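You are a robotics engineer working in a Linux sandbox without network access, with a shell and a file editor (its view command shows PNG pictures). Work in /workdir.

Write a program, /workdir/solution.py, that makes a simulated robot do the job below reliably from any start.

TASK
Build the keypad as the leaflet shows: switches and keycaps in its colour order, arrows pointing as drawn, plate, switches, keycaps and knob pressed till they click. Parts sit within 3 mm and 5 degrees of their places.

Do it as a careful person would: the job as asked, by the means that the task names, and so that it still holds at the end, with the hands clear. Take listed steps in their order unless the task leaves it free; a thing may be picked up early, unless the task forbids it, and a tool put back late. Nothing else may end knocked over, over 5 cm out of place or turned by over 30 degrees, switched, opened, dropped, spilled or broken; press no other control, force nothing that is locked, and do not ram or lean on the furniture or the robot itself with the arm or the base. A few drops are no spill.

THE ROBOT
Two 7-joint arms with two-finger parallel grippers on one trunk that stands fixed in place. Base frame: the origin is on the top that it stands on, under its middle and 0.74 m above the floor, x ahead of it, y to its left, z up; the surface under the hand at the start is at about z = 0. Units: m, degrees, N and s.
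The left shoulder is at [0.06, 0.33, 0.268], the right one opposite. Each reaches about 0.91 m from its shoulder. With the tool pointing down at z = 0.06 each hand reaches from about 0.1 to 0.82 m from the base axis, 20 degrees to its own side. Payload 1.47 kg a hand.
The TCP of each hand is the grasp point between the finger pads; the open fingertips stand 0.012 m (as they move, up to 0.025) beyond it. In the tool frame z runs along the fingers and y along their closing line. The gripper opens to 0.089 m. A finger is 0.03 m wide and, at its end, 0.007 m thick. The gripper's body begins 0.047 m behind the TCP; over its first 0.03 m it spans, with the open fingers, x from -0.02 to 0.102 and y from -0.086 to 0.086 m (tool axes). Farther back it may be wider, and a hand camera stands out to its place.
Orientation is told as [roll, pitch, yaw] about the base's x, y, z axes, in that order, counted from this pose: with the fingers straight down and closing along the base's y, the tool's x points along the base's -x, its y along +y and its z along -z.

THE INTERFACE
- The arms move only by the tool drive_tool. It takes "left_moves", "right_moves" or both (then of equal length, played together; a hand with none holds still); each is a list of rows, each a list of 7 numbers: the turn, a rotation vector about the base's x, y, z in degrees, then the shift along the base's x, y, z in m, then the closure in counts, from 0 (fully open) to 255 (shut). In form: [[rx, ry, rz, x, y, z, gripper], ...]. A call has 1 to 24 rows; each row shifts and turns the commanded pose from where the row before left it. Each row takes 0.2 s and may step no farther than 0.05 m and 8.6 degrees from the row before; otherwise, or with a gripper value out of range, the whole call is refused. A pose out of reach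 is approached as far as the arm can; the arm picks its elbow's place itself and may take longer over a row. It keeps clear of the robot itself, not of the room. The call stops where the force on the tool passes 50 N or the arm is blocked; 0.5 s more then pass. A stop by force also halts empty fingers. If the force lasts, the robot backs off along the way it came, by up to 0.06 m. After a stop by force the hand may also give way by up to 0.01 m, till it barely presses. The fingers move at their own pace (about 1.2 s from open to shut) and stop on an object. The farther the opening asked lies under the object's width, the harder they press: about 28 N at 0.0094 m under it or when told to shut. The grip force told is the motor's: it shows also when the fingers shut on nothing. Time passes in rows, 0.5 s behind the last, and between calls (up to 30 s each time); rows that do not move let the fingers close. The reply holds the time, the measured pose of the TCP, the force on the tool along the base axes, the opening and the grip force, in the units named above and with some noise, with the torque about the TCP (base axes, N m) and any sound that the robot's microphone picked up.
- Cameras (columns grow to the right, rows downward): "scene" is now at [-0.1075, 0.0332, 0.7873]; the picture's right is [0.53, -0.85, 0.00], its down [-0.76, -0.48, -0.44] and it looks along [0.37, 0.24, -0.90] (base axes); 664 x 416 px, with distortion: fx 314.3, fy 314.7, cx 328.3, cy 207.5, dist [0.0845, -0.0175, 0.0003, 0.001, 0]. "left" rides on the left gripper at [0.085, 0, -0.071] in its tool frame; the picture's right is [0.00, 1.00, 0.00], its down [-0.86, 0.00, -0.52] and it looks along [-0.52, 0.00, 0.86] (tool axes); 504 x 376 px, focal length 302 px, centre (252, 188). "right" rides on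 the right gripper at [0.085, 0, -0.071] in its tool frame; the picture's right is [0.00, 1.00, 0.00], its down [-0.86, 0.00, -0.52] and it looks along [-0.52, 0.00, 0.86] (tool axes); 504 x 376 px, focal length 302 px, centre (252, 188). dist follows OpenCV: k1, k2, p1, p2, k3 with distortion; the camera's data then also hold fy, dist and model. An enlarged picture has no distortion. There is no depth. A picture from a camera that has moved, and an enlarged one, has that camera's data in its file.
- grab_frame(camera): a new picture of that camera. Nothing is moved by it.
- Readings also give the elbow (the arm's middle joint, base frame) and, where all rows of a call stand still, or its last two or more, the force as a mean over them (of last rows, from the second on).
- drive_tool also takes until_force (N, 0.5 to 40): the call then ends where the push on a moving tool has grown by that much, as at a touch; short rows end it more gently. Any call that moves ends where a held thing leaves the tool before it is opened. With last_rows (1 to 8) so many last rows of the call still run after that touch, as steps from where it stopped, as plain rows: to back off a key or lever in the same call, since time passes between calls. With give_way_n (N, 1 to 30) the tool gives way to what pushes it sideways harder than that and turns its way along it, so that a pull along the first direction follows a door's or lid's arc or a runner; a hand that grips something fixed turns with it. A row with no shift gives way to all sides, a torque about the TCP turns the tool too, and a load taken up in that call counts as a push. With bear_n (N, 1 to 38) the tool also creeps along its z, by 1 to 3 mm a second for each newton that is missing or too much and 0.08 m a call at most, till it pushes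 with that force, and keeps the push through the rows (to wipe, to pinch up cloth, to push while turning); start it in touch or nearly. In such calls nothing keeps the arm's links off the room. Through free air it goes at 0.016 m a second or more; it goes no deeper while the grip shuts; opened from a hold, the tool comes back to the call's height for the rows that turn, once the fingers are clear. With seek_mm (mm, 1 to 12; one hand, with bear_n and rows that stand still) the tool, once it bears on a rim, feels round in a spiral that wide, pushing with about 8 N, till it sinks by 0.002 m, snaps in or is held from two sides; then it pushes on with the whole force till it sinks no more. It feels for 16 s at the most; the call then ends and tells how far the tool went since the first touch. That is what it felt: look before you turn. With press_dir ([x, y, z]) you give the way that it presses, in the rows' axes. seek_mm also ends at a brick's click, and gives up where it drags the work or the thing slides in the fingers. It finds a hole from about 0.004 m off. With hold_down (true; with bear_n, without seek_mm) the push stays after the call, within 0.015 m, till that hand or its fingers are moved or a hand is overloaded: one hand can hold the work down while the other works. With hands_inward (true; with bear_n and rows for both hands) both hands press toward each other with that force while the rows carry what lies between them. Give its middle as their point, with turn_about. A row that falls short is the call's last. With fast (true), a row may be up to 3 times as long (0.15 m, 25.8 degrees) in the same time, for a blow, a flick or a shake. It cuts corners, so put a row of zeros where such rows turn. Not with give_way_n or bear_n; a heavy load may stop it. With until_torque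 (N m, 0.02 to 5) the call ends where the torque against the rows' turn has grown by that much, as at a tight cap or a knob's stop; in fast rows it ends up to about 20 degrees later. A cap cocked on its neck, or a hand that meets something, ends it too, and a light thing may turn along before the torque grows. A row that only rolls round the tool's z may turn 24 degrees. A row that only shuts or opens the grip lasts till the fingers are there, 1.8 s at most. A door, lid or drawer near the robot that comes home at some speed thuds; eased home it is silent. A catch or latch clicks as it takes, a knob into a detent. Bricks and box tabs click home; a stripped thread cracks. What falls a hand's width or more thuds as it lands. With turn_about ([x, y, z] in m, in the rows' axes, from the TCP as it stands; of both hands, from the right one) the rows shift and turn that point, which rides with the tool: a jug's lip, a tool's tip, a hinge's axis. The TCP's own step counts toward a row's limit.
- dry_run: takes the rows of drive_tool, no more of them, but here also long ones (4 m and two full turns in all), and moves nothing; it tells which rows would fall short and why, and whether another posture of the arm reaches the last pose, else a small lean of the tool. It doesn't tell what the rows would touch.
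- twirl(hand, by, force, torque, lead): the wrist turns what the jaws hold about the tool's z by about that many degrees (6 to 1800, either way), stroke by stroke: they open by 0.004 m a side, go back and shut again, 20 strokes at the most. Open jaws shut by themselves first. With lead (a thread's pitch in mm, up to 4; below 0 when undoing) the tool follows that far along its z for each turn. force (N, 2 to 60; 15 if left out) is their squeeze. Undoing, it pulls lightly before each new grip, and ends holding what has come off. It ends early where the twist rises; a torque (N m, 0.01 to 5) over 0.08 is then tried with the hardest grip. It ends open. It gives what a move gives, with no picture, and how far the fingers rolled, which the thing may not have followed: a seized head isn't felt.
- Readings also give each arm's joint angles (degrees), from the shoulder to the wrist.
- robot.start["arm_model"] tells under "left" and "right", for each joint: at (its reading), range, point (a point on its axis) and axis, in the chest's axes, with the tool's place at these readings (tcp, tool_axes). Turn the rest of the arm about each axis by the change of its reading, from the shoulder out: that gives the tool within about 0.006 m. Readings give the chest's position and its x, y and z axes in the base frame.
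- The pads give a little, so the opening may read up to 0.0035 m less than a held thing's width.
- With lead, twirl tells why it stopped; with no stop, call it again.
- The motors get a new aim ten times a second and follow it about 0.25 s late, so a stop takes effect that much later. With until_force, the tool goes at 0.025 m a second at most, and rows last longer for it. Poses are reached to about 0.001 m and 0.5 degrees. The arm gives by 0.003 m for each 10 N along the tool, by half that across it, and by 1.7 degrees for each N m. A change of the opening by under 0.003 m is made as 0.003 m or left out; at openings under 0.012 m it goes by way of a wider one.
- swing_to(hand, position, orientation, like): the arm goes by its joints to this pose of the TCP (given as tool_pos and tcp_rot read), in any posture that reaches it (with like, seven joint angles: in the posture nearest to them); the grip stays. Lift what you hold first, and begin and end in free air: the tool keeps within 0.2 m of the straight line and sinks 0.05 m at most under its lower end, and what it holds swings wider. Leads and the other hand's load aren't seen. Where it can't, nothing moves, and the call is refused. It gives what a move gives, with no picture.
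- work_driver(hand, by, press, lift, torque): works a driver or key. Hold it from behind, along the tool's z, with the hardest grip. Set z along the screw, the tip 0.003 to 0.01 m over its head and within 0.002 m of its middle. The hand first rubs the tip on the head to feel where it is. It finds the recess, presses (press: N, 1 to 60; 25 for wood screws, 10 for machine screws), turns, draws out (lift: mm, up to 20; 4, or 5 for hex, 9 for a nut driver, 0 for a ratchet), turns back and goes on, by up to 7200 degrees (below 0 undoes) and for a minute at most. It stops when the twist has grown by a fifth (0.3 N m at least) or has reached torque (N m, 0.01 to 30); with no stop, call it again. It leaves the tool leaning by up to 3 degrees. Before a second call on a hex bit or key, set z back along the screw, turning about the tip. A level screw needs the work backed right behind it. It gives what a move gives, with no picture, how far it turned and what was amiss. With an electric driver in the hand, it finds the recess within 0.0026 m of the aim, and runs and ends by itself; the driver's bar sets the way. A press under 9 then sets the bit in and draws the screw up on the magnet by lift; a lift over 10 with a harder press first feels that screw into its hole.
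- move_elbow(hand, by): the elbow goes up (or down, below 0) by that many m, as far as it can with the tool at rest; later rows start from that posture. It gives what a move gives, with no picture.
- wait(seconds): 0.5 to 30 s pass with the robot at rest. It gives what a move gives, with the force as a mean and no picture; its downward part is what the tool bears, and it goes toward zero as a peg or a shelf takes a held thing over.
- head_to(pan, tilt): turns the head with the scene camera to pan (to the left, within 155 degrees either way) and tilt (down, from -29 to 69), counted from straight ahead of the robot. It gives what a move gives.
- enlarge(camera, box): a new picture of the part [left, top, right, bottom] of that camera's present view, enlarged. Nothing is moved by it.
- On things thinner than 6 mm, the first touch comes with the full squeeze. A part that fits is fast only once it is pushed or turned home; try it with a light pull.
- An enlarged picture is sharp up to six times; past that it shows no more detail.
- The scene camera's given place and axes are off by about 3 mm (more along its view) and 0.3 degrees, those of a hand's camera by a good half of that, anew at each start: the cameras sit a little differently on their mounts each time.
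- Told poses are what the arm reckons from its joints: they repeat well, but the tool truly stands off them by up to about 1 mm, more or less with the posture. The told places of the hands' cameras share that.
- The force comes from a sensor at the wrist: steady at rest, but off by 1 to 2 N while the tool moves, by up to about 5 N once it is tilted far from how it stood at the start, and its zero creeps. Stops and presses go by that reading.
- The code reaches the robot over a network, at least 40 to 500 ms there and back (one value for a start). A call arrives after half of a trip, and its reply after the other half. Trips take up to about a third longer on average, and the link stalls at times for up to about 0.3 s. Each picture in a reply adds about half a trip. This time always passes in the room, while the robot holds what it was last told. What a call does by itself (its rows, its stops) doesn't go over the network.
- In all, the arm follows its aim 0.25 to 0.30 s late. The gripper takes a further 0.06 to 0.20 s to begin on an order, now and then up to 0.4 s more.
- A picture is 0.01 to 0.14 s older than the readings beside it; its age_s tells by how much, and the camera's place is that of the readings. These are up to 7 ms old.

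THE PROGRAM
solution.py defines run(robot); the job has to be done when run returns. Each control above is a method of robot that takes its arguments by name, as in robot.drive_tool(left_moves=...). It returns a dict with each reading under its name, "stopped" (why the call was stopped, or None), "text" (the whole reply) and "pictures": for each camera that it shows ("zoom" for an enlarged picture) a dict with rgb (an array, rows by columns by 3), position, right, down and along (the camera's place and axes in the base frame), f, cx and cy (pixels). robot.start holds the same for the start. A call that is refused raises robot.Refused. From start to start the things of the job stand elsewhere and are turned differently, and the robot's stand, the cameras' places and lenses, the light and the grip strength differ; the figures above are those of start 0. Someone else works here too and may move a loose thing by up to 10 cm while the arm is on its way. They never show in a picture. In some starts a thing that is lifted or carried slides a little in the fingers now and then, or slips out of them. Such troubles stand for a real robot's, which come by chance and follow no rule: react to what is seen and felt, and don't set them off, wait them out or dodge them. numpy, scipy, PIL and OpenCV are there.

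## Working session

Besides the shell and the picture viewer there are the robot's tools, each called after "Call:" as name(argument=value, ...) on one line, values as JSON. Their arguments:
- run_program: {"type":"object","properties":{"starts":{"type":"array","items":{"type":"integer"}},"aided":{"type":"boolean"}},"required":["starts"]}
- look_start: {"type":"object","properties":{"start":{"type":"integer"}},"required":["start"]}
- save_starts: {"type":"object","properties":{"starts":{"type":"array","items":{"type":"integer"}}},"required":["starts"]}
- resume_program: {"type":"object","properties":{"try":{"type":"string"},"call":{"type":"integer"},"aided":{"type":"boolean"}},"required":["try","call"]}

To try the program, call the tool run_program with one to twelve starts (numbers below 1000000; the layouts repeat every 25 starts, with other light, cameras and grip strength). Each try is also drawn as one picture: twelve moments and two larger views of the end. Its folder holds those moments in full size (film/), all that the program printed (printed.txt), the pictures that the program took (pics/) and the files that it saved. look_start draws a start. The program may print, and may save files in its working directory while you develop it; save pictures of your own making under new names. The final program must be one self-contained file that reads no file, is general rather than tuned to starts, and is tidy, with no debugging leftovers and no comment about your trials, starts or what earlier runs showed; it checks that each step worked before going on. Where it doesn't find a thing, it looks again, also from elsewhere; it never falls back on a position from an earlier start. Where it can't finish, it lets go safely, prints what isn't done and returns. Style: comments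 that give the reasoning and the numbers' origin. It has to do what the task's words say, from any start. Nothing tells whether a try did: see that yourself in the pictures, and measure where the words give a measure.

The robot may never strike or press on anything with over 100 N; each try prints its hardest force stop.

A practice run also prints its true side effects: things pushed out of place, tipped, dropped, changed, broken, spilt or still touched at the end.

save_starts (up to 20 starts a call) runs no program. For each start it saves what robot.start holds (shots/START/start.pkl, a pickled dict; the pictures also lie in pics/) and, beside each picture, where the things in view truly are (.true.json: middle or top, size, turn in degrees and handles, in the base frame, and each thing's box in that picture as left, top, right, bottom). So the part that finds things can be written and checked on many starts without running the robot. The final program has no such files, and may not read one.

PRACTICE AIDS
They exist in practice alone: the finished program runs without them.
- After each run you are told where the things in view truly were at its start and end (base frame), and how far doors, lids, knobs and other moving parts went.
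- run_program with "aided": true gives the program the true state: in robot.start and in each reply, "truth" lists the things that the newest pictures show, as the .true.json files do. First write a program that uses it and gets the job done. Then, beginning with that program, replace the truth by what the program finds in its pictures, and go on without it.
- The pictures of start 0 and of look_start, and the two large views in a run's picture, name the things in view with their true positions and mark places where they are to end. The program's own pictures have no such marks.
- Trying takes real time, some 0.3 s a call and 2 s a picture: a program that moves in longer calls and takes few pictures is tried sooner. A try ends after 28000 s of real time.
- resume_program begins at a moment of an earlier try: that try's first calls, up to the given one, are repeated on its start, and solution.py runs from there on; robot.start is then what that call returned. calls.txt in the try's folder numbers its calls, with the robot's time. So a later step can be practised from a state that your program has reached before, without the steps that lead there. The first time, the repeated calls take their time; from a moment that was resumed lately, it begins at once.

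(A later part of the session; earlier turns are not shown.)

```bash
cd /workdir && sed -n 235,595p src/h_job.py
```

```text
        level = tilt_of(T) < (4 if part.small else 2) and T[2, 2] > 0
        if level:
            T = part.place(T) @ pose(-part.middle)
        lowest = min(T[2, 3], apply(T, part.shape.corners())[:, 2].min())
        # The picture tells the distance of a small part poorly, above all of a tumbled one; but it can't float.
        grounds, support = (0, HOLDER_TOP, PLATE_TOP), self.support(part, T) if part.small else np.inf
        if not level and support < MM:
            grounds, doubt = (0,), 8 * MM
        elif lowest > HOLDER_TOP > support - MM:
            grounds, doubt = (HOLDER_TOP,), 10 * MM
        if lowest < -max(doubt, 6 * MM):
            return False
        error = min((ground - lowest for ground in grounds), key=abs)
        part.T = slid(view, part, T, (0, 0, 1), error) if abs(error) < doubt else T
        return True

    def support(self, part, T):
        """The height of the highest thing that a small part at T may rest on."""
        heights = Obstacles(self.fixed, [other for other in self.lying() if not other.small]).limits["wide"]
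        return heights[cell_of(apply(T, part.shape.corners()))].max() - MM

    def refine(self, part):
        """Look closely at a part from where the hand is; False if it isn't about where it was."""
        view = self.past_load(self.hand.look(apply(part.T, part.shape.corners()), 2 if part.small else 1.15))
        if part is not self.keypad or tilt_of(part.T) > 0.1:
            return self.accept(part, view, *self.examine(part, view, part.place(), part.T), 1.7 * MM)
        # The keypad stands level. Its row fits nearly as well one key further on, so that is tried as well.
        guesses = shifted(part.T, 2.5 * MM) + [part.T @ pose((x * MM, 0, 0)) for x in (-19, -6, 6, 19)]
        # Past the plate in the hand too little of it is seen to tell its yaw anew.
        yaw = 0.1 if self.held and self.held[0].kind == "plate" else 8
        return self.accept(part, view, *search(view, part.shape, guesses, (8, 8, 0.3, 0.1, 0.1, yaw), part.T), 1.7 * MM)

    def relocate(self, part):
        if not self.refine(part):
            part.lose()
            raise Setback(f"the {part.name} has moved")

    def look_in_hand(self):
        """Measure how the held part sits between the fingers; False if it can't be made out."""
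        part, grasp, inside = self.held
        view = self.hand.look(apply(self.hand.T @ inside, part.shape.corners()), 1.5 if part.small else 1.1)
        tool, nominal = self.hand.T, inverse(grasp.tool)
        slips = ((0, 0), (-2, 0), (2, 0), (0, 2), (0, -2), (0, 4), (0, 6))
        guesses = [tool @ pose((x * MM, 0, z * MM)) @ inside for x, z in slips]
        # The pads set the yaw of a small square part more exactly than the picture does.
        yaw = 0.05 if part.kind in ("switch", "cap") and abs(self.hand.opening - grasp.width) < 1.5 * MM else 4
        expected = tool @ inside @ flat(0, 0, 0, -yaw_of(grasp.tool @ inside) if yaw < 1 and grasp.fine else 0)
        T, quality = search(view, part.shape, guesses, (3, 3, 2, 3, 3, yaw), expected)
        if quality < 0.55:
            return False
        # The picture tells the direction to the part well, but its distance only to 0.7 mm. That is weighed against
        # where it was gripped: to 0.45 mm across the pads and, since parts slide downward, to 1.2 mm along them.
        sight = apply(T, part.middle) - view.eye
        sight /= np.linalg.norm(sight)
        spread = np.array([0.45, 1, 1.2])
        offset = (apply(inverse(tool) @ T, part.middle) - apply(nominal, part.middle)) / spread
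        along = sight @ tool[:3, :3] / spread
        T = pose(-sight * np.clip(offset @ along / (along @ along + 0.7 ** -2), -2.5 * MM, 2.5 * MM)) @ T
        self.held = part, grasp, inverse(tool) @ T
        return True

    # -- taking and putting down ----------------------------------------------

    def seat(self, part, keypad=None):
        return (self.keypad.T if keypad is None else keypad) @ seat_of(part)

    def remaining(self):
        return [part for part in self.parts[1:] if part not in self.built]

    def usable(self, part, keypad, obstacles=None):
        """The fine grasps with which the hand can put the part into a keypad at that pose."""
        obstacles = obstacles or self.obstacles(part, self.keypad)
        goals = [(grasp, self.seat(part, keypad) @ grasp.tool) for grasp in fine_grasps(part)]
        # Nearer than 0.205 m to the arm's axis the elbow is folded to its end, with no play left to seek or to press.
        return [grasp for grasp, goal in goals if self.reaches(goal) and self.hand.polar(goal)[0] > 0.205
                and obstacles.clear(goal, hand_points(grasp.width, grasp.opening)) and not self.barred(goal)]

    def grasps(self, part, T, grasps, obstacles):
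        """Of the grasps, those that have room with the part at T, best first, each with the part's pose in it."""
        hand, groups, found = self.hand, {}, []
        for grasp in grasps:
            groups.setdefault((grasp.width, grasp.opening, grasp.askew, grasp.fine), []).append(grasp)
        for key, group in groups.items():
            pairs = list(product(group, stances(part, T, group[0])))
            goals, points = np.array([U @ grasp.tool for grasp, U in pairs]), hand_points(*key[:2])
            free = np.flatnonzero(self.reaches(goals) & (goals[:, 2, 2] < -0.69))
            for some in (points[:TIP_POINTS], points):
                free = free[obstacles.clear(goals[free], some, "narrow" if group[0].fine else "grazing")]
            goals = goals[free]
            radius, _, _, twist = hand.polar(goals @ WRIST).T
            # Tight places cost more, and so do poses near the ends of the arm's range.
            costs = 2.5 * ~obstacles.clear(goals, points) + 12 * ~obstacles.clear(goals, points, "narrow")
            costs += np.clip(0.21 - radius, 0, 1) * 150 + np.clip(np.abs(twist - 180) - 130, 0, 90) / 15
            # The robot seldom lets the fingertips come nearer than 9 cm to the arm's own axis.
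            costs += 40 * (hand.polar(goals @ pose((0, 0, tip_reach(key[0]))))[:, 0] < 0.09)
            # Of grasps that are equally good, the one that the hand is nearest to.
            costs += np.abs(twist - hand.polar(hand.aim @ WRIST)[3]) / 200
            costs += np.linalg.norm(goals[:, :2, 3] - hand.aim[:2, 3], axis=1) * 20
            costs += self.waywardness * np.cos(np.radians(twist) + self.waywardness)
            found += [(cost + pairs[i][0].cost, *pairs[i]) for cost, i in zip(costs, free)]
        # One grasp for each attitude of the hand is enough: if the arm can't do it, it can't do the others.
        best = {}
        for _, grasp, U in sorted(found, key=lambda entry: entry[0]):
            best.setdefault((grasp.tow, *np.rint(1000 * (U @ grasp.tool)[:3, :2].ravel())), (grasp, U))
        return [(grasp, U) for grasp, U in best.values() if not grasp.tow or self.can_tow(part, U, grasp, obstacles)]

    def can_tow(self, part, T, grasp, obstacles):
        """Whether there is room to draw the part from T, for the hand and for the end that goes ahead."""
        stroke, points = np.array([T @ pose((share * grasp.tow, 0, 0)) for share in (0.5, 1)]), part_points(part)
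        ahead = points[np.sign(grasp.tow) * points[:, 0] > part.size[0] / 2 - abs(grasp.tow) / 2]
        return (obstacles.clear(stroke, ahead, "grazing") & self.reaches(stroke @ grasp.tool)
                & obstacles.clear(stroke @ grasp.tool, hand_points(grasp.width, grasp.opening), "grazing")).all()

    def choose(self, part, fine, *ignored):
        """The best grasp that the arm can get to, with the part's pose in it and the way there; or None."""
        obstacles = self.obstacles(part, *ignored)
        for grasps in (lambda: fine, lambda: rough_grasps(part, part.T)):
            for grasp, T in self.grasps(part, part.T, grasps(), obstacles)[:10]:
                stroke = [T @ pose((x, 0, 0)) @ grasp.tool for x in (0, grasp.tow)]
                poses = not self.barred(stroke[0]) and self.route(stroke[0] @ BACK, stroke)
                if poses:
                    return grasp, T, poses
        return None

    def reach_for(self, part, fine):
        """Hover over the part with open fingers, after a close look; returns the grasp and the part's pose in it."""
        hand = self.hand
        for looks in range(3):
            choice = self.choose(part, fine)
            if choice:
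                grasp, T, poses = choice
                arrived = looks > 1 or (looks and is_near(hand.aim, poses[-1], 12, 10))
                hand.set_opening(grasp.opening)
                self.follow(poses, step=0.04)
                if arrived:
                    return grasp, T
                hand.grip(grasp.opening)
            elif looks:
                return None, None
            else:
                poses = self.viewpoints(part.T[:3, 3], 0.2, range(0, 360, 30), (0, -20, 25))[:12]
                if not any(map(self.route, poses)):
                    return None, None
                self.go(poses)
            if not self.refine(part):
                # It may only be hidden from this side.
                T = part.T
                part.lose()
                self.follow_up(part, [(1, T)])
                if part.T is None:
                    raise Setback(f"the {part.name} has moved")
            for other in self.neighbours(part, 0.025):
                if other.small and not looks:
                    self.refine(other)

    def neighbours(self, part, distance):
        """The things that lie beside a part, within that distance of it, nearest first."""
        outline = apply(part.T, part_points(part))[:, None, :2]
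        gaps = {other: np.linalg.norm(outline - apply(other.T, part_points(other))[:, :2], axis=-1).min()
                for other in self.lying()
                if other is not part and (other.small or part.T[2, 3] < other.T[2, 3] + 0.015)}
        return sorted((other for other in gaps if gaps[other] < distance), key=gaps.get)

    def take(self, part, fine=()):
        """Pick the part up, with one of the fine grasps if possible; False if the fingers have no room."""
        hand = self.hand
        grasp, T = self.reach_for(part, fine)
        if grasp is None:
            return False
        goal = T @ grasp.tool
        if hand.lower(goal, TOUCH):
            if hand.T[2, 3] > goal[2, 3] + 1.5 * MM:
                self.note_stop(goal)
                raise Setback(f"the fingers don't get down to the {part.name}")
            hand.rise(0.7 * MM)
        hand.grip(0)
        error = abs(hand.opening - grasp.width)
        # A small part may have turned between the fingers; only the stem of a switch is narrower than 6 mm.
        if hand.opening < 6 * MM if part.small else error > 3.5 * MM:
            hand.grip(grasp.opening)
            raise Setback(f"the fingers missed the {part.name}")
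        self.held, self.hold = (part, grasp, inverse(hand.T) @ T), hand.opening
        if error > 2 * MM:
            self.distrust_grasp()
        if not grasp.tow:
            self.lift(part, goal)
        return True

    def lift(self, part, start):
        """Draw the part back along the fingers. Within 8 cm of the arm's axis it would catch on the arm's foot."""
        nearest = min(apply(part.T, part_points(part))[:, :2] - self.hand.base, key=np.linalg.norm)
        away = pose((*nearest * max(0, 0.085 / np.linalg.norm(nearest) - 1), 0))
        self.follow([start @ pose((0, 0, -0.012)), away @ start @ pose((0, 0, -0.03)), away @ start @ BACK])
        self.check_hold()

    def note_stop(self, goal):
        """The hand has stayed above goal. If it touched something that wasn't seen, keep off that spot from now on."""
        if not self.hand.stopped:
            return self.unreached.append(goal)
        points = hand_points(self.hand.opening, self.hand.opening)[:TIP_POINTS]
        if self.held:
            points = np.vstack([points, apply(self.held[2], part_points(self.held[0]))])
        points = apply(self.hand.T, points)
        np.maximum.at(self.fixed, cell_of(points), points[:, 2].min())

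    def distrust_grasp(self):
        """From now on the held part is only good for being put down and taken anew."""
        part, grasp, inside = self.held
        self.held = part, grasp._replace(fine=False), inside

    def check_hold(self):
        if self.hand.opening < self.hold - 2 * MM:
            self.distrust_grasp()
            raise Setback(f"the {self.held[0].name} slips in the fingers")

    def let_go(self):
        part, grasp, inside = self.held
        part.T, self.held = self.hand.T @ inside, None
        self.hand.grip(self.hand.opening + 6 * MM)

    def free_places(self, part, yaw, ground):
        """Level poses for the part on nothing higher than ground, those with much room and a short way there first."""
        heights = self.obstacles(part).heights
        taken = (heights > ground + MM) | ((GRID < IN_SIGHT[0]) | (GRID > IN_SIGHT[1])).any(-1)
        taken |= np.linalg.norm(GRID - self.hand.base, axis=-1) < 0.18  # too near for the upright hand
        room = ndimage.distance_transform_edt(~taken) * CELL
        spots = GRID[::6, ::6][room[::6, ::6] > part.size[1] / 2 + 0.008]
        radius = np.linalg.norm(spots - self.hand.base, axis=1)
        # While the keypad's place isn't known, the part goes back to where it came from.
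        start = part.T if self.keypad.T is None else self.hand.T
        cost = np.linalg.norm(spots - start[:2, 3], axis=1) + 3 * np.clip(0.25 - radius, 0, 1)
        cost -= 6 * np.minimum(room[cell_of(spots)], 0.04 + part.size[0] / 4)
        cost += 0.3 * (spots[:, 1] > 0.39)  # farther left, the table is seen from one lookout only
        outline = part_points(part)
        for spot in spots[np.argsort(cost)]:
            for change in sorted(range(-180, 180, 15), key=abs):
                cells = cell_of(apply(flat(*spot, 0, yaw + change), outline))
                if room[cells].min() > 0.008:
                    yield flat(*spot, heights[cells].max(), yaw + change)

    def setting_down(self):
        """Tool poses that set the held part down where it can be taken for building or, if it is the case, built on."""
        hand = self.hand
        part, _, inside = self.held
        obstacles, points = self.obstacles(), hand_points(hand.opening, hand.opening + 6 * MM)
        # The tool leans so that the part is as upright as can be, and is lowered till the part or a finger touches.
        tool = tool_pose(0, 0, 0, 0, np.clip(math.degrees(math.atan2(inside[0, 2], -inside[2, 2])), *LEANS))
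        lowest = np.vstack([apply(tool @ inside, part.shape.corners()), apply(tool, points[:TIP_POINTS])])[:, 2].min()
        upright = (tool @ inside)[2, 2] > 0.7
        yaw = yaw_of(tool @ inside) if upright else 0
        tool = flat(0, 0, 0, -yaw) @ pose((*-apply(tool @ inside, part.middle)[:2], -lowest)) @ tool
        if not upright:
            # It has to be taken again and turned further, with a hand that leans the other way.
            lying, wanted = tool @ inside, rough_grasps(part, tool @ inside)
            least = min((grasp.cost for grasp in wanted), default=0)
            wanted = [grasp for grasp in wanted if grasp.cost < least + 6]
        else:
            usable = part is not self.keypad and self.keypad.T is not None and self.usable(part, self.keypad.T)
            lying, wanted = np.eye(4), usable or fine_grasps(part)

        def suits(T):
            return self.workable(T) if part is self.keypad else self.grasps(part, T @ lying, wanted, obstacles)

        # A crowded table may have room for a long part only on a holder. The case has to stand on the table itself.
        offered, grounds = [], (0,) if part is self.keypad else (0, HOLDER_TOP)
        for choosy, ground in product((True, False), grounds):
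            for T in self.free_places(part, yaw + yaw_of(hand.T @ pose(rotation=DOWN)), ground):
                if any(is_near(T, other, 30, 100) for other in offered):
                    continue
                if self.reaches(T @ tool) and obstacles.clear(raised(T @ tool, 5 * MM), points):
                    if not choosy or suits(T):
                        offered.append(T)
                        yield T @ tool

    def set_down(self):
        """Bring the held part onto the table, feeling the way: something may have been put there meanwhile."""
        hand = self.hand
        self.check_hold()
        self.look_in_hand()
        for force in (3, 8):
            hover = self.go((raised(T, HOVER) for T in islice(self.setting_down(), 12)), lambda T: [raised(T, -HOVER)])
            self.check_hold()
            hand.lower(raised(hover, -HOVER - 3 * MM), force)
            self.check_hold()
            # If the touch comes early at two places, the part just hangs lower than it seemed to; 8 N swing it back.
            if hand.T[2, 3] < hover[2, 3] - HOVER + 6 * MM or force == 8:
                return
            self.note_stop(raised(hover, -HOVER))
            self.follow([hover])

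    def put_aside(self):
        """Leave the held part in a free place."""
        hand, (part, grasp, _) = self.hand, self.held
        if grasp.tow:
            # The case's 6 N and the sensor's error with a leaning tool (5 N) must not pass for an obstacle.
            hand.lower(pose(grasp.tow * part.T[:3, 0]) @ raised(hand.aim, MM), 16)
        else:
            self.set_down()
        self.let_go()
        if part.T[2, 2] > 0.7:
            middle = apply(part.T, part.middle)
            part.T = flat(*middle[:2], self.holders[cell_of(middle)], yaw_of(part.T))
        hand.move(hand.aim @ BACK)

    def shift(self, part):
        """Move a part to a better place; if a neighbour leaves the fingers no room, move that first."""
        if self.take(part):
            return self.put_aside()
        near = self.neighbours(part, 0.04)
        blocker = next((other for count, other in enumerate(near, 1) if self.choose(part, (), *near[:count])), None)
        if blocker and self.take(blocker):
            return self.put_aside()
        try:
            self.nudge(part)
        finally:
            # Even if nothing was pushed, a new survey is worth while: what seemed to be in the way may be gone.
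            part.lose()

    def nudge(self, part):
        """Push a part that can't be gripped, like a plate that leans on the case, 3 cm toward the open table."""
        hand, obstacles = self.hand, self.obstacles(part)
        corners, points, pushes = apply(part.T, part.shape.corners()), hand_points(0, 0), []
        room = np.sqrt(CELL * ndimage.distance_transform_edt(obstacles.heights < corners[:, 2].min() + 2 * MM))
        for angle, aside, yaw in product(range(0, 360, 30 if part.small else 90), (0, -0.15, 0.15), (90, 270, 0, 180)):
            frame = flat(0, 0, 0, yaw_of(part.T) + angle)
            x, y, z = apply(inverse(frame), corners).T
            back = x < x.min() + 3 * MM
            # The shut fingertips, 30 by 16 mm, come down 4 mm behind the part, level with the middle of that side.
            start = frame @ tool_pose(x.min() - (0.012 if yaw % 180 else 0.019), y[back].mean() + aside * np.ptp(y),
                                      max(z[back].mean() - MM, 1.5 * MM) + tip_reach(0), yaw)
            way = 0.034 * frame[:3, 0]
            stroke = np.array([pose(share * way) @ start for share in (0, 0.5, 1)])
            if self.reaches(stroke).all() and obstacles.clear(stroke, points, "narrow").all():
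                merit = room[cell_of(corners + way)].mean() - np.linalg.norm(WORK_PLACE - (part.T[:3, 3] + way)[:2])
                pushes.append((merit + 0.02 * obstacles.clear(stroke, points).all(), stroke))
        hand.grip(0)
        for _, stroke in sorted(pushes, key=lambda push: -push[0])[:12]:
            poses = self.route(raised(stroke[0], HOVER), stroke)
            if poses:
                self.follow(poses, step=0.04)
                if not hand.lower(stroke[0], 3):
                    hand.lower(stroke[-1], 6)
                return self.follow([hand.T @ BACK])
        part.hemmed_in = True
        raise Setback(f"the fingers can't get at the {part.name}")

    # -- building -------------------------------------------------------------

    def workable(self, T):
        """Whether the remaining parts can be built into a keypad at that pose."""
        obstacles = self.obstacles(self.keypad, *self.remaining()[:1])
        return tilt_of(T) < 2 and all(self.usable(part, T, obstacles) for part in self.remaining())

    def orient(self):
        """Turn the keypad's frame so that the orange label is on its -y side, as in the leaflet."""
        keypad, shares = self.keypad, {}
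        # The label is on the side wall, from x = -53 to -21 mm; it is looked for on both walls.
        label = np.stack(np.meshgrid(np.linspace(-50, -24, 14), [-25.2], np.linspace(4, 9, 3)), -1)[0] * MM
        for half_turn in (0, 180):
            T = keypad.T @ flat(0, 0, 0, half_turn)
            poses = self.viewpoints(T[:3, 3], 0.21, yaw_of(T) + np.array([90, 65, 115, 45, 135]), (0, 12))
```

```bash
cd /workdir && cut -c1-220 runs/078_start148/calls.txt | sed -n 300,345p; cat src/e_hand.py; cat ex/harness.py; cat rs.py
```

```text
300 530.5 s drive_tool
301 530.8 s dry_run
302 531.1 s dry_run
303 536.8 s drive_tool
304 540.6 s drive_tool
305 540.8 s grab_frame
306 541.3 s dry_run
307 541.5 s dry_run
308 547.1 s drive_tool
309 550.1 s drive_tool
310 550.4 s grab_frame
311 550.9 s dry_run
312 551.1 s dry_run
313 553.9 s drive_tool
314 554.1 s grab_frame
315 561.8 s dry_run
316 564.6 s drive_tool
317 564.9 s enlarge
318 573.3 s enlarge
319 581.8 s enlarge
320 590.1 s enlarge
321 598.3 s enlarge
322 606.9 s dry_run
323 607.3 s dry_run
324 609.9 s drive_tool
325 610.1 s enlarge
326 617.8 s dry_run
327 618.1 s dry_run
328 621.2 s drive_tool
329 621.5 s enlarge
330 630.1 s dry_run
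331 630.4 s dry_run
332 634.5 s drive_tool
333 634.8 s enlarge
334 642.3 s dry_run
335 642.5 s dry_run
336 648.1 s drive_tool
337 649.7 s drive_tool
338 649.9 s enlarge
339 657.6 s dry_run
340 657.9 s dry_run
341 661.0 s drive_tool
342 661.3 s enlarge
343 669.6 s dry_run
344 669.9 s dry_run
345 673.9 s drive_tool


# ---------------------------------------------------------------------------
# One arm with its gripper and camera
# ---------------------------------------------------------------------------

DOWN = np.diag([-1.0, 1.0, -1.0])  # the tool's axes at roll = pitch = yaw = 0
FULL_OPENING = 0.0888
PICTURE = np.array([504, 376])
WRIST = pose((0, 0, -0.247))  # where the last joints meet, in the tool frame


def tool_pose(x, y, z, yaw, lean=0.0):
    """A tool that points down; a positive lean tips it about the closing line so that the camera's side rises."""
    return pose((x, y, z), turn((0, 0, yaw)) @ turn((0, lean, 0)) @ DOWN)


def raised(T, height):
    return pose((0, 0, height)) @ T


def tip_reach(opening):
    """How far the fingertips stand beyond the TCP: they swing on links 55 mm long, from 12 mm open to 24 mm shut."""
    return math.sqrt(0.055 ** 2 - (0.0355 - (FULL_OPENING - opening) / 2) ** 2) - 0.030


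def finger_marks():
    """Edges of the fully open fingers in the tool frame (mm), with the side on which the brighter table lies."""
    shape = Shape()
    for hand in (1, -1):
        for a, b, side in (((-10, 44.4, 11), (10, 44.4, 11), 1), ((15, 52.14, -4), (15, 52.14, 7), -1),
                           ((14.95, 46.6, 11.2), (14.95, 50.6, 11.2), 1), ((-14.28, 44.4, -8), (-14.28, 44.4, 5), 1)):
            shape.line(np.multiply(a, (MM, hand * MM, MM)), np.multiply(b, (MM, hand * MM, MM)), 1, side * hand)
    return shape


def row_between(A, B):
    return np.r_[rotation_between(A, B), B[:3, 3] - A[:3, 3]]


def stepped(T, row):
    return pose(T[:3, 3] + row[3:], turn(row[:3]) @ T[:3, :3])


class Hand:
    """T is the measured pose of the tool, aim the commanded one, which rows are counted from."""

    def __init__(self, robot, name):
        self.robot, self.name = robot, name
        self.base = np.array(robot.start["arm_model"][name]["point"][0][:2])
        self.counts = 0
        self.snaps = 0
        self.stopped = False  # the last move ended at a touch or a blockage, rather than at a limit of the arm
        self.read(robot.start)
        self.aim = self.T
        picture = robot.start["pictures"][name]
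        self.focal = float(picture["f"])
        self.mount = self.told_mount = inverse(self.T) @ camera_pose(picture)
        self.mount_quality = 0.65  # a fit has to show more than one finger's edges to replace the told mount

    def read(self, reply):
        angles = reply[self.name + "_tcp_rot"]
        self.T = pose(reply[self.name + "_tool_pos"], Rotation.from_euler("xyz", angles, True).as_matrix() @ DOWN)
        self.opening = reply[self.name + "_opening"]
        self.joints = reply[self.name + "_joint angles"]
        self.force = np.array(reply[self.name + "_wrist_force"])
        self.snaps += len(re.findall("snap|click", reply.get("heard") or ""))

    def drive(self, rows, loaded=False, **options):
        """Play rows and tell whether all were reached; loaded says that the arm is meant to be bent by a push."""
        for first in range(0, len(rows), 24):
            chunk = rows[first:first + 24]
            moves = [[*map(float, row), self.counts] for row in chunk]
            reply = self.robot.drive_tool(**{self.name + "_moves": moves}, **options)
            self.read(reply)
            self.stopped = bool(reply["stopped"])
            if self.stopped or any("out of reach" in key for key in reply):
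                self.aim = self.T
                return False
            for row in chunk:
                self.aim = stepped(self.aim, row)
            if not loaded:
                # Each stop scatters by 0.3 mm about the aim, so the aim is known best as a running mean.
                error = row_between(self.aim, self.T)
                astray = np.linalg.norm(error[3:]) > 2 * MM or np.linalg.norm(error[:3]) > 1.5
                self.aim = self.T if astray else stepped(self.aim, 0.3 * error)
        return True

    def move(self, *poses, step=0.012, **options):
        """Go through poses on straight lines, in rows of at most step metres and 8 degrees; True if it got there."""
        for _ in range(3):
            rows = []
            for A, B in zip((self.aim, *poses), poses):
                row = row_between(A, B)
                count = max(1, math.ceil(np.linalg.norm(row[:3]) / 8), math.ceil(np.linalg.norm(row[3:]) / step))
                rows += [row / count] * count
            if not self.drive(rows, **options):
                return False
            if is_near(self.aim, poses[-1], 1.5, 1.5):
                return True
            # Next to a joint's end the arm can stay behind without saying so.
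            poses = poses[-1:]
        return False

    def lower(self, T, force):
        """Go slowly to T; True if something was touched on the way, or the arm stayed short."""
        return not self.move(T, step=2.5 * MM, until_force=force)

    def wiggle(self, degrees):
        """Bear lightly on what is held and turn it to and fro, so that its chamfer draws it in."""
        self.drive([np.r_[0, 0, sign * degrees, 0, 0, 0] for sign in (1, -1, -1, 1) * 2], bear_n=9)
        self.aim = self.T

    def seek(self):
        """Bear lightly on a rim and feel round for the hole; tell whether the tool sank."""
        height = self.T[2, 3]
        self.drive([np.zeros(6)] * 2, bear_n=8, seek_mm=3)
        self.aim = self.T
        return self.T[2, 3] < height - 0.7 * MM

    def rise(self, height):
        return self.move(raised(self.aim, height))

    def set_opening(self, opening):
        self.counts = round(255 * (1 - opening / FULL_OPENING))

    def grip(self, opening):
        self.set_opening(opening)
        self.drive([np.zeros(6)])

    def can_follow(self, poses):
        """Ask the robot whether the arm gets through these poses without meeting a joint's end or itself."""
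        if len(poses) > 24:
            poses = [poses[round(i)] for i in np.linspace(0, len(poses) - 3, 22)] + poses[-2:]
        moves = [[*map(float, row_between(A, B)), self.counts] for A, B in zip((self.aim, *poses), poses)]
        try:
            reply = self.robot.dry_run(**{self.name + "_moves": moves})
        except self.robot.Refused:
            return False
        return not any("would fall short" in key for key in reply)

    def polar(self, T):
        """Radius, bearing and height of tool poses about the arm's own axis, and the tool's yaw less that bearing."""
        x, y = T[..., 0, 3] - self.base[0], T[..., 1, 3] - self.base[1]
        bearing = np.degrees(np.arctan2(y, x))
        yaw = np.degrees(np.arctan2(-T[..., 1, 0] - T[..., 0, 1], T[..., 1, 1] - T[..., 0, 0]))
        return np.stack([np.hypot(x, y), bearing, T[..., 2, 3], (yaw - bearing) % 360], -1)

    def arc(self, A, B):
        """Poses from A to B round the arm's own axis, so that the last joint never passes its end."""
        ends = self.polar(np.array([A, B]))
        tilts = [rotation_between(pose(rotation=DOWN), flat(0, 0, 0, -e[1] - e[3]) @ T) for e, T in zip(ends, (A, B))]
        radius, bearing, height, twist = ends[1] - ends[0]
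        length = np.linalg.norm([radius, math.radians(bearing) * ends[:, 0].max(), height])
        angle = np.linalg.norm([bearing + twist, *(tilts[1] - tilts[0])])
        count = math.ceil(max(length / 0.03, angle / 7.5, abs(twist) / 12, 1e-3))
        poses = []
        for share in np.arange(1, count + 1) / count:
            radius, bearing, height, twist = ends[0] + share * (ends[1] - ends[0])
            place = flat(*self.base, height, bearing) @ flat(radius, 0, 0, twist)
            poses.append(place @ pose(rotation=turn(tilts[0] + share * (tilts[1] - tilts[0])) @ DOWN))
        return poses

    def reaches(self, poses):
        """A quick first test: the last joint stays 22 degrees from its end, and the wrist within the arm's range."""
        wrist = self.polar(poses @ WRIST)
        twists = np.abs(np.stack([wrist[..., 3], self.polar(poses)[..., 3]]) - 180).max(0)
        return (twists < 158) & (wrist[..., 0] > 0.183) & (wrist[..., 0] < 0.68)

    def upright_elbow(self):
        """The elbow drifts sideways over many moves and uses up the last joint's range; put it back on top."""
        _, bearing, _, twist = self.polar(self.T @ WRIST)
        like = [-bearing, self.joints[1], 0, self.joints[3], 0, self.joints[5], twist - 180]
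        angles = Rotation.from_matrix(self.T[:3, :3] @ DOWN).as_euler("xyz", True)
        try:
            self.read(self.robot.swing_to(hand=self.name, position=self.T[:3, 3].tolist(), orientation=angles.tolist(),
                                          like=[float(angle) for angle in like]))
        except self.robot.Refused:
            return
        self.aim = self.T

    def fingers(self, T, opening):
        """The fingers as solids with a margin, for telling what they hide."""
        tip, gap = tip_reach(opening) / MM + 0.5, opening / MM / 2
        solids = []
        for side in (1, -1):
            finger = rect(30, 13, tip - 45, 0, side * (gap + 6.5)), rect(30, 8, tip, 0, side * (gap + 4))
            links = rect(24, 40, tip - 75, 0, side * (gap + 23)), rect(24, 16, tip - 28, 0, side * (gap + 11))
            solids += [Solid(*finger), Solid(*links)]
        return [(solid.moved(T), 0.3 * MM) for solid in solids]

    def picture(self, box=None):
        if box is None:
            picture = self.robot.grab_frame(camera=self.name)["pictures"][self.name]
        else:
            picture = self.robot.enlarge(camera=self.name, box=[round(float(v)) for v in box])["pictures"]["zoom"]
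        # The picture tells the pose to more places than the readings do.
        self.T = camera_pose(picture) @ inverse(self.told_mount)
        view = View(picture, self.T @ self.mount)
        view.blockers = self.fingers(self.T, self.opening)
        return view

    def pixels(self, T, points):
        """Where points would lie in the plain picture with the tool at T."""
        d = apply(inverse(T @ self.mount), points)
        return d[..., :2] / np.maximum(d[..., 2:], 1e-3) * self.focal + PICTURE / 2

    def look(self, points, margin=1.3):
        """A picture enlarged round the points, by six times at most."""
        pixels = np.clip(self.pixels(self.T, points), 0, PICTURE)
        low, high = pixels.min(0), pixels.max(0)
        half = PICTURE / 2 * np.clip(np.max((high - low) / PICTURE) * margin, 1 / 6, 1)
        middle = np.clip((low + high) / 2, half, PICTURE - half)
        return self.picture((*(middle - half), *(middle + half)))

    def calibrate(self):
        """Find how the camera sits on its mount from the open fingers. The picture that shows them best counts."""
        view = self.picture((72, 110, 432, 376))
        view.blockers = []
        # It may sit several mm off in any direction, and one fit bridges only 2 mm.
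        guesses = [self.T @ pose(np.multiply(offset, MM)) for offset in product((-4, 0, 4), (-5, -2, 0, 2, 5), (-3, 3))]
        fits = [fit(view, finger_marks(), T, (4, 4, 4, 0.02, 0.02, 0.02), (14, 10, 6, 4, 3), self.T) for T in guesses]
        seen, quality = max(fits, key=lambda found: found[1])
        if quality > self.mount_quality:
            self.mount, self.mount_quality = inverse(seen) @ self.T @ self.mount, quality


# ===== development harness =====
import pickle, time, traceback
_LOG = open('log.txt', 'w'); _KEEP = []; _S = dict(depth=0, n=0, truth={}, t=0, pics=0)
def P(*a): print(f"[{_S['n']:4d} {_S['t']:6.0f}]" + '  ' * _S['depth'], *a, file=_LOG, flush=True)
def desc(T): return 'None' if T is None else f"({T[0,3]/MM:.1f},{T[1,3]/MM:.1f},{T[2,3]/MM:.1f} y{yaw_of(T):.1f} t{math.degrees(math.acos(np.clip(T[2,2],-1,1))):.1f})"
def _d(x):
    if isinstance(x, Part): return x.name
    if isinstance(x, Grasp): return f"G(fine={x.fine} askew={x.askew} c={x.cost:.1f} {desc(x.tool)})"
    if isinstance(x, np.ndarray) and x.shape == (4, 4): return desc(x)
    if isinstance(x, (list, tuple)): return f'[{len(x)}]'
    if isinstance(x, (View, Overview)) or callable(x): return ''
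    if isinstance(x, float): return f'{x:.3f}'
    return str(x)[:40]
class _Robot:
    def __init__(s, r): s._r = r; s.start = r.start; s.Refused = r.Refused
    def __getattr__(s, name):
        def call(**k):
            try: r = getattr(s._r, name)(**k)
            except s._r.Refused as e: P('REFUSED', name, str(e)[:150]); raise
            _S['n'] += 1; _S['t'] = r.get('t', _S['t']); _S['pics'] += len(r.get('pictures') or {})
            for t in r.get('truth', []): _S['truth'][t['name']] = t
            if r.get('heard'): P('HEARD', r['heard'], r.get('left_wrist_force'))
            if r.get('stopped'): P('stopped:', r['stopped'][:70], r.get('left_tool_pos'), r.get('left_wrist_force'))
            for key in r:
                if 'out of reach' in key: P(name, key[:40], str(r[key])[:110])
                if 'would fall short' in key: P('DRY', len(k.get('left_moves', [])), key[:60], str(r[key])[:200])
            if name == 'move_elbow': P('elbow', r['left_joint angles'], r['left_tool_pos'])
            return r
        return call
def _wrap(cls, name, post=None):
    f = getattr(cls, name)
    def g(self, *a, **k):
        P(name, *map(_d, a)); _S['depth'] += 1
        try:
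            r = f(self, *a, **k)
            if post or r is not None: P('->', _d(r), post(self, *a) if post else '')
            return r
        except Setback as e:
            if not getattr(e, 'told', 0): P('SETBACK', e); e.told = 1
            raise
        except ValueError as e:
            if not getattr(e, 'told', 0): P(traceback.format_exc()); e.told = 1
            raise
        finally: _S['depth'] -= 1
    setattr(cls, name, g)
for _n in 'survey take put_aside shift nudge check_board insert press attempt sidestep'.split(): _wrap(Builder, _n)
_wrap(Hand, 'upright_elbow', lambda s: s.joints)
_wrap(Builder, 'straighten_arm', lambda s: s.hand.joints)
_wrap(Builder, 'orient', lambda s: desc(s.keypad.T))
_accept = Builder.accept
def _acc(self, part, view, T, q, doubt):
    r = _accept(self, part, view, T, q, doubt)
    P('see', part.name, desc(T), f'q={q:.2f}', 'OK' if r else 'NO', desc(part.T) if r else '')
    _KEEP.append(dict(tag='see', name=part.name, view=_v(view), T=T, q=q, ok=r, n=_S['n'], built=len(self.built))); return r
Builder.accept = _acc
def _v(view): return dict(rgb=view.rgb, f=view.f, cx=view.centre[0] + .5, cy=view.centre[1] + .5, T=view.T, blockers=[(s.low, s.high, m) for s, m in view.blockers])
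_search = search
def search(view, *a):
    r = _search(view, *a); _S['last'] = (view, *r); return r
_lih = Builder.look_in_hand
def _lh(self):
    r = _lih(self); view = _S['last'][0]; part, grasp, inside = self.held; e = row_between(np.eye(4), grasp.tool @ inside); free = grasp.tool @ inverse(self.hand.T) @ _S['last'][1]
    P('in hand', part.name, f"q={_S['last'][2]:.2f}", 'tool-nominal deg', np.round(e[:3], 1), 'mm', np.round(e[3:] / MM, 2), f'freez={free[2,3]/MM:.2f} op={self.hand.opening/MM:.1f}')
    _KEEP.append(dict(tag='held', name=part.name, view=_v(view), T=_S['last'][1], q=_S['last'][2], n=_S['n'], tool=self.hand.T, built=len(self.built), keypad=self.keypad.T)); return r
Builder.look_in_hand = _lh
_lu = Builder.line_up
def _lu2(self):
    a = self.keypad.T; _lu(self); e = row_between(np.eye(4), inverse(a) @ self.keypad.T); P('keypad moved', np.round(e[3:5] / MM, 2), round(e[2], 2))
Builder.line_up = _lu2
_ch = Builder.check_hold
def _ch2(self):
    part, g, inside = self.held
    if self.keypad.T is not None and part is not self.keypad:
        e = inverse(self.seat(part)) @ self.hand.T @ inside
        if np.linalg.norm(e[:3, 3]) < .03: P('part in seat frame', desc(e), np.round(self.hand.force, 1))
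    _ch(self)
Builder.check_hold = _ch2
_is = Builder.inspect
def _is2(self, part):
    r = _is(self, part); v, T, q = _S['last']; P('seated', r, part.name, desc(inverse(self.seat(part)) @ T), f'q={q:.2f}')
    _KEEP.append(dict(tag='seated', name=part.name, view=_v(v), T=T, q=q, n=_S['n'], keypad=self.keypad.T, built=len(self.built))); return r
Builder.inspect = _is2
_rf = Builder.reach_for
def _rf2(self, part, fine):
    g, T = _rf(self, part, fine); P('grasp', _d(g), 'world', desc(T @ g.tool) if g else '', 'j', self.hand.joints); return g, T
Builder.reach_for = _rf2
_gr = Hand.grip
def _gr2(self, o):
    _gr(self, o)
    if o == 0 and self.opening > .001: P(f'gripped {self.opening/MM:.1f}')
Hand.grip = _gr2
_ex = Builder.examine
def _ex2(self, part, view, place, last):
    T, q = _ex(self, part, view, place, last); _S['ex'] = (place, last)
    if q < .6: P('exam', part.name, 'at', desc(place), '->', desc(T), f'q={q:.2f}'); _KEEP.append(dict(tag='exam', name=part.name, view=_v(view), T=T, q=q, n=_S['n'], built=len(self.built), place=place, last=last))
    return T, q
Builder.examine = _ex2
_wrap(Hand, 'seek'); _wrap(Hand, 'wiggle')
import zlib, base64
_STATES = {}
def _snap(b):
    h = b.hand; idx = b.parts.index
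    return zlib.compress(pickle.dumps(dict(T=[p.T for p in b.parts], lost=[p.lost for p in b.parts], built=[idx(p) for p in b.built], oriented=b.oriented, shaken=b.shaken, hold=b.hold,
        held=b.held and (idx(b.held[0]), tuple(b.held[1]), b.held[2]), holders=b.holders, fixed=b.fixed, gains=b.gains,
        hand={k: v for k, v in h.__dict__.items() if k != 'robot'})))
def _restore(robot, blob):
    d = pickle.loads(zlib.decompress(blob)); init = Hand.__init__
    def fake(s, r, name): s.__dict__.update(d['hand']); s.robot = r
    Hand.__init__ = fake; b = Builder(robot); Hand.__init__ = init
    for p, T in zip(b.parts, d['T']): p.T = T
    for p, T in zip(b.parts, d.get('lost', [])): p.lost = T
    for i in d['built']: b.add(b.parts[i])
    for k in 'oriented hold holders fixed gains'.split(): setattr(b, k, d[k])
    b.leaflets = np.where((GRID[..., 0] > 0.33) & (b.fixed > 0.031), b.fixed, 0)
    b.shaken = d.get('shaken', len(b.built) == 1)
    if d['held']: b.held = (b.parts[d['held'][0]], Grasp(*d['held'][1]), d['held'][2])
    return b
_at = Builder.attempt
def _at2(self, part):
    _STATES[_S['n']] = _snap(self); return _at(self, part)
Builder.attempt = _at2
_run = run
def run(robot):
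    t0 = time.time()
    try: _run(_Robot(robot))
    except Exception: P(traceback.format_exc()); raise
    finally:
        P('END real', round(time.time() - t0), 'pics', _S['pics']); pickle.dump(_KEEP, open('keep.pkl', 'wb')); pickle.dump(_STATES, open('states.pkl', 'wb'))

"""rs.py RUN CALL [nparts] [extra.py]: solution.py that resumes from the attempt that began after that call"""
import sys,pickle,glob,base64,os
d=glob.glob(f'runs/{sys.argv[1]}*')[0]; S=pickle.load(open(d+'/states.pkl','rb'))
if len(sys.argv)<3: print(sorted(S)); sys.exit()
n=int(sys.argv[2]); k=int(sys.argv[3]) if len(sys.argv)>3 else 99
open('ex/resume.py','w').write(f'''
def _run(robot):
    _S['n'] = {n}
    b = _restore(robot, base64.b64decode({base64.b64encode(S[n])!r}))
    todo = b.remaining()[:{k}]; rem = b.remaining; first = [1]
    b.remaining = lambda: (todo if first and first.pop() else rem())
    print(b.build()); b.empty_hand(); b.hand.move(b.hand.aim @ pose((0, 0, -0.08)))
''' + (open(sys.argv[4]).read() if len(sys.argv)>4 else ''))
os.system('./mk.sh ex/resume.py'); print(os.path.basename(d), n)
```

```bash
cd /workdir && cat > solution.py <<'EOF'
def run(robot):
    print({k: v for k, v in robot.start.items() if k not in ('pictures', 'arm_model', 'text') and 'right' not in k})
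EOF
ls runs/078_start148/pics | tr '\n' ' '
```

```text
000_left.json 000_left.png 000_right.json 000_right.png 000_scene.json 000_scene.png 010_zoom.json 010_zoom.png 011_left.json 011_left.png 017_zoom.json 017_zoom.png 018_left.json 018_left.png 023_zoom.json 023_zoom.png 024_left.json 024_left.png 025_zoom.json 025_zoom.png 027_zoom.json 027_zoom.png 030_zoom.json 030_zoom.png 031_zoom.json 031_zoom.png 033_zoom.json 033_zoom.png 034_zoom.json 034_zoom.png 035_zoom.json 035_zoom.png 036_zoom.json 036_zoom.png 042_zoom.json 042_zoom.png 043_zoom.json 043_zoom.png 045_zoom.json 045_zoom.png 046_zoom.json 046_zoom.png 051_zoom.json 051_zoom.png 059_zoom.json 059_zoom.png 070_zoom.json 070_zoom.png 071_zoom.json 071_zoom.png 076_zoom.json 076_zoom.png 077_zoom.json 077_zoom.png 082_zoom.json 082_zoom.png 097_zoom.json 097_zoom.png 104_zoom.json 104_zoom.png 114_zoom.json 114_zoom.png 124_zoom.json 124_zoom.png 125_zoom.json 125_zoom.png 127_zoom.json 127_zoom.png 137_zoom.json 137_zoom.png 138_zoom.json 138_zoom.png 142_zoom.json 142_zoom.png 152_zoom.json 152_zoom.png 155_zoom.json 155_zoom.png 158_zoom.json 158_zoom.png 173_left.json 173_left.png 179_left.json 179_left.png 183_left.json 183_left.png 187_zoom.json 187_zoom.png 188_zoom.json 188_zoom.png 189_zoom.json 189_zoom.png 191_zoom.json 191_zoom.png 192_zoom.json 192_zoom.png 197_zoom.json 197_zoom.png 204_zoom.json 204_zoom.png 218_zoom.json 218_zoom.png 219_zoom.json 219_zoom.png 225_zoom.json 225_zoom.png 226_zoom.json 226_zoom.png 230_zoom.json 230_zoom.png 231_zoom.json 231_zoom.png 236_left.json 236_left.png 242_left.json 242_left.png 246_left.json 246_left.png 249_zoom.json 249_zoom.png 254_zoom.json 254_zoom.png 262_zoom.json 262_zoom.png 263_zoom.json 263_zoom.png 265_zoom.json 265_zoom.png 273_zoom.json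 273_zoom.png 274_zoom.json 274_zoom.png 278_zoom.json 278_zoom.png 279_zoom.json 279_zoom.png 288_zoom.json 288_zoom.png 289_zoom.json 289_zoom.png 291_zoom.json 291_zoom.png 304_left.json 304_left.png 309_left.json 309_left.png 313_left.json 313_left.png 317_zoom.json 317_zoom.png 341_zoom.json 341_zoom.png 347_left.json 347_left.png 353_left.json 353_left.png 357_left.json 357_left.png 360_zoom.json 360_zoom.png 361_zoom.json 361_zoom.png 362_zoom.json 362_zoom.png 364_zoom.json 364_zoom.png 365_zoom.json 365_zoom.png 369_zoom.json 369_zoom.png 374_zoom.json 374_zoom.png 378_zoom.json 378_zoom.png 383_zoom.json 383_zoom.png 388_zoom.json 388_zoom.png 392_zoom.json 392_zoom.png 397_left.json 397_left.png 403_left.json 403_left.png 406_zoom.json 406_zoom.png 407_zoom.json 407_zoom.png 408_zoom.json 408_zoom.png 409_zoom.json 409_zoom.png 411_zoom.json 411_zoom.png 415_zoom.json 415_zoom.png 419_zoom.json 419_zoom.png 424_zoom.json 424_zoom.png 429_zoom.json 429_zoom.png 433_zoom.json 433_zoom.png 438_zoom.json 438_zoom.png 443_zoom.json 443_zoom.png 449_zoom.json 449_zoom.png 464_left.json 464_left.png 469_left.json 469_left.png 473_left.json 473_left.png 476_zoom.json 476_zoom.png 477_zoom.json 477_zoom.png 478_zoom.json 478_zoom.png 480_zoom.json 480_zoom.png 481_zoom.json 481_zoom.png 485_zoom.json 485_zoom.png 489_zoom.json 489_zoom.png 494_zoom.json 494_zoom.png 499_left.json 499_left.png 504_left.json 504_left.png 507_zoom.json 507_zoom.png 508_zoom.json 508_zoom.png 509_zoom.json 509_zoom.png 511_zoom.json 511_zoom.png 512_zoom.json 512_zoom.png 516_zoom.json 516_zoom.png 520_zoom.json 520_zoom.png 524_zoom.json 524_zoom.png 529_left.json 529_left.png 534_left.json 534_left.png 538_left.json 538_left.png 541_zoom.json 541_zoom.png 542_zoom.json 542_zoom.png 543_zoom.json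 543_zoom.png 544_zoom.json 544_zoom.png 545_zoom.json 545_zoom.png 550_zoom.json 550_zoom.png 554_zoom.json 554_zoom.png 558_zoom.json 558_zoom.png 563_zoom.json 563_zoom.png 568_zoom.json 568_zoom.png 572_zoom.json 572_zoom.png 577_left.json 577_left.png 581_left.json 581_left.png 584_zoom.json 584_zoom.png 585_zoom.json 585_zoom.png 586_zoom.json 586_zoom.png 587_zoom.json 587_zoom.png 589_zoom.json 589_zoom.png 593_zoom.json 593_zoom.png 597_zoom.json 597_zoom.png 601_zoom.json 601_zoom.png 606_zoom.json 606_zoom.png 611_zoom.json 611_zoom.png 615_zoom.json 615_zoom.png 622_left.json 622_left.png 627_left.json 627_left.png 631_left.json 631_left.png 634_zoom.json 634_zoom.png 635_zoom.json 635_zoom.png 636_zoom.json 636_zoom.png 641_zoom.json 641_zoom.png 645_zoom.json 645_zoom.png 649_zoom.json 649_zoom.png 653_zoom.json 653_zoom.png 657_zoom.json 657_zoom.png 663_zoom.json 663_zoom.png 667_zoom.json 667_zoom.png 671_zoom.json 671_zoom.png 676_left.json 676_left.png 681_left.json 681_left.png 684_zoom.json 684_zoom.png 685_zoom.json 685_zoom.png 686_zoom.json 686_zoom.png 691_zoom.json 691_zoom.png 695_zoom.json 695_zoom.png 699_zoom.json 699_zoom.png 703_zoom.json 703_zoom.png 707_zoom.json 707_zoom.png 
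```

Call:
resume_program(try="078_start148", call=256)

```text
start 148: the program ran to its end; ended at 460 s after 0 calls; force stops 0; side effects: wkp plate is still touched; picture: runs/079_start148/film.png
truly, at the start (base frame, m): keypad case middle [0.329, 0.244, 0.01], turned 30.0 degrees; keypad board middle [0.18, 0.335, 0.014], turned -174.0 degrees; switch plate middle [0.326, 0.022, 0.017], turned -94.0 degrees; red key switch middle [0.144, 0.112, 0.008], turned -80.0 degrees; blue key switch middle [0.142, 0.213, 0.008], turned 142.0 degrees; brown key switch middle [0.337, 0.52, 0.008], turned 26.0 degrees; yellow key switch middle [0.225, 0.147, 0.008], turned 87.0 degrees; green keycap middle [0.449, 0.281, 0.006], turned -52.0 degrees; orange keycap middle [0.484, 0.514, 0.006], turned 106.0 degrees; purple keycap middle [0.393, 0.431, 0.012], turned 87.0 degrees; volume knob middle [0.193, 0.242, 0.008], turned 134.0 degrees; plate holder middle [0.326, 0.022, 0.007], turned -94.0 degrees; leaflet middle [0.591, 0.23, 0.133], turned -93.0 degrees; scrap tray middle [0.36, -0.14, 0.013], turned -90.0 degrees; switch holder middle [0.315, 0.384, 0.003], turned -90.0 degrees; new lens middle [0.25, -0.18, 0.012], turned -90.0 degrees
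truly, at the end (base frame, m): keypad case middle [0.323, 0.244, 0.01], turned 29.0 degrees; switch plate middle [0.323, 0.244, 0.019], turned 29.0 degrees; red key switch middle [0.144, 0.112, 0.008], turned -80.0 degrees; blue key switch middle [0.142, 0.213, 0.008], turned 142.0 degrees; brown key switch middle [0.337, 0.52, 0.008], turned 26.0 degrees; yellow key switch middle [0.225, 0.147, 0.008], turned 87.0 degrees; green keycap middle [0.449, 0.281, 0.006], turned -52.0 degrees; orange keycap middle [0.484, 0.514, 0.006], turned 106.0 degrees; purple keycap middle [0.393, 0.431, 0.012], turned 87.0 degrees; volume knob middle [0.193, 0.242, 0.008], turned 134.0 degrees; switch holder middle [0.315, 0.384, 0.003], turned -90.0 degrees; plate holder middle [0.326, 0.022, 0.007], turned -94.0 degrees; leaflet middle [0.591, 0.23, 0.133], turned -93.0 degrees; clear dome middle [0.395, -0.453, 0.026], turned -90.0 degrees; camera parts holder middle [0.33, -0.495, 0.003], turned -90.0 degrees; scrap tray middle [0.36, -0.14, 0.013], turned -90.0 degrees
{'stopped': 'stopped in row 2 (left hand): it sank and bears again, or is held from two sides; the commanded pose is now the measured one', 't': 459.4, 'left_tool_pos': [0.3234, 0.2419, 0.0463], 'left_tcp_rot': [0.0, -1.8, 28.4], 'left_wrist_force': [0.4, 6.5, 13.6], 'left_mean force': [-0.82, -1.52, 7.52], 'left_moment': [0.48, 0.32, -0.17], 'left_opening': 0.0356, 'left_gripper_force': 4.4, 'left_joint angles': [19.9, -14.8, -1.1, 168.6, -3.8, 24.9, -129.3], 'left_elbow': [0.0378, 0.3389, 0.565], "left joints allow a turn about the tool's z of": [50.0, -340.0], 'the left tool went since the first touch': [-0.0024, 0.0038, 0.0009], 'chest position': [-0.0, -0.0001, 0.2678], 'chest axes': [[1.0, 0.0, 0.0], [0.0,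 1.0, 0.0001], [0.0, -0.0001, 1.0]], 'head pan, tilt': [28.6, 59.5], 'heard': 'snap', 'stopped in row 2 (left hand)': 'it sank and bears again, or is held from two sides; the commanded pose is now the measured one'}
```

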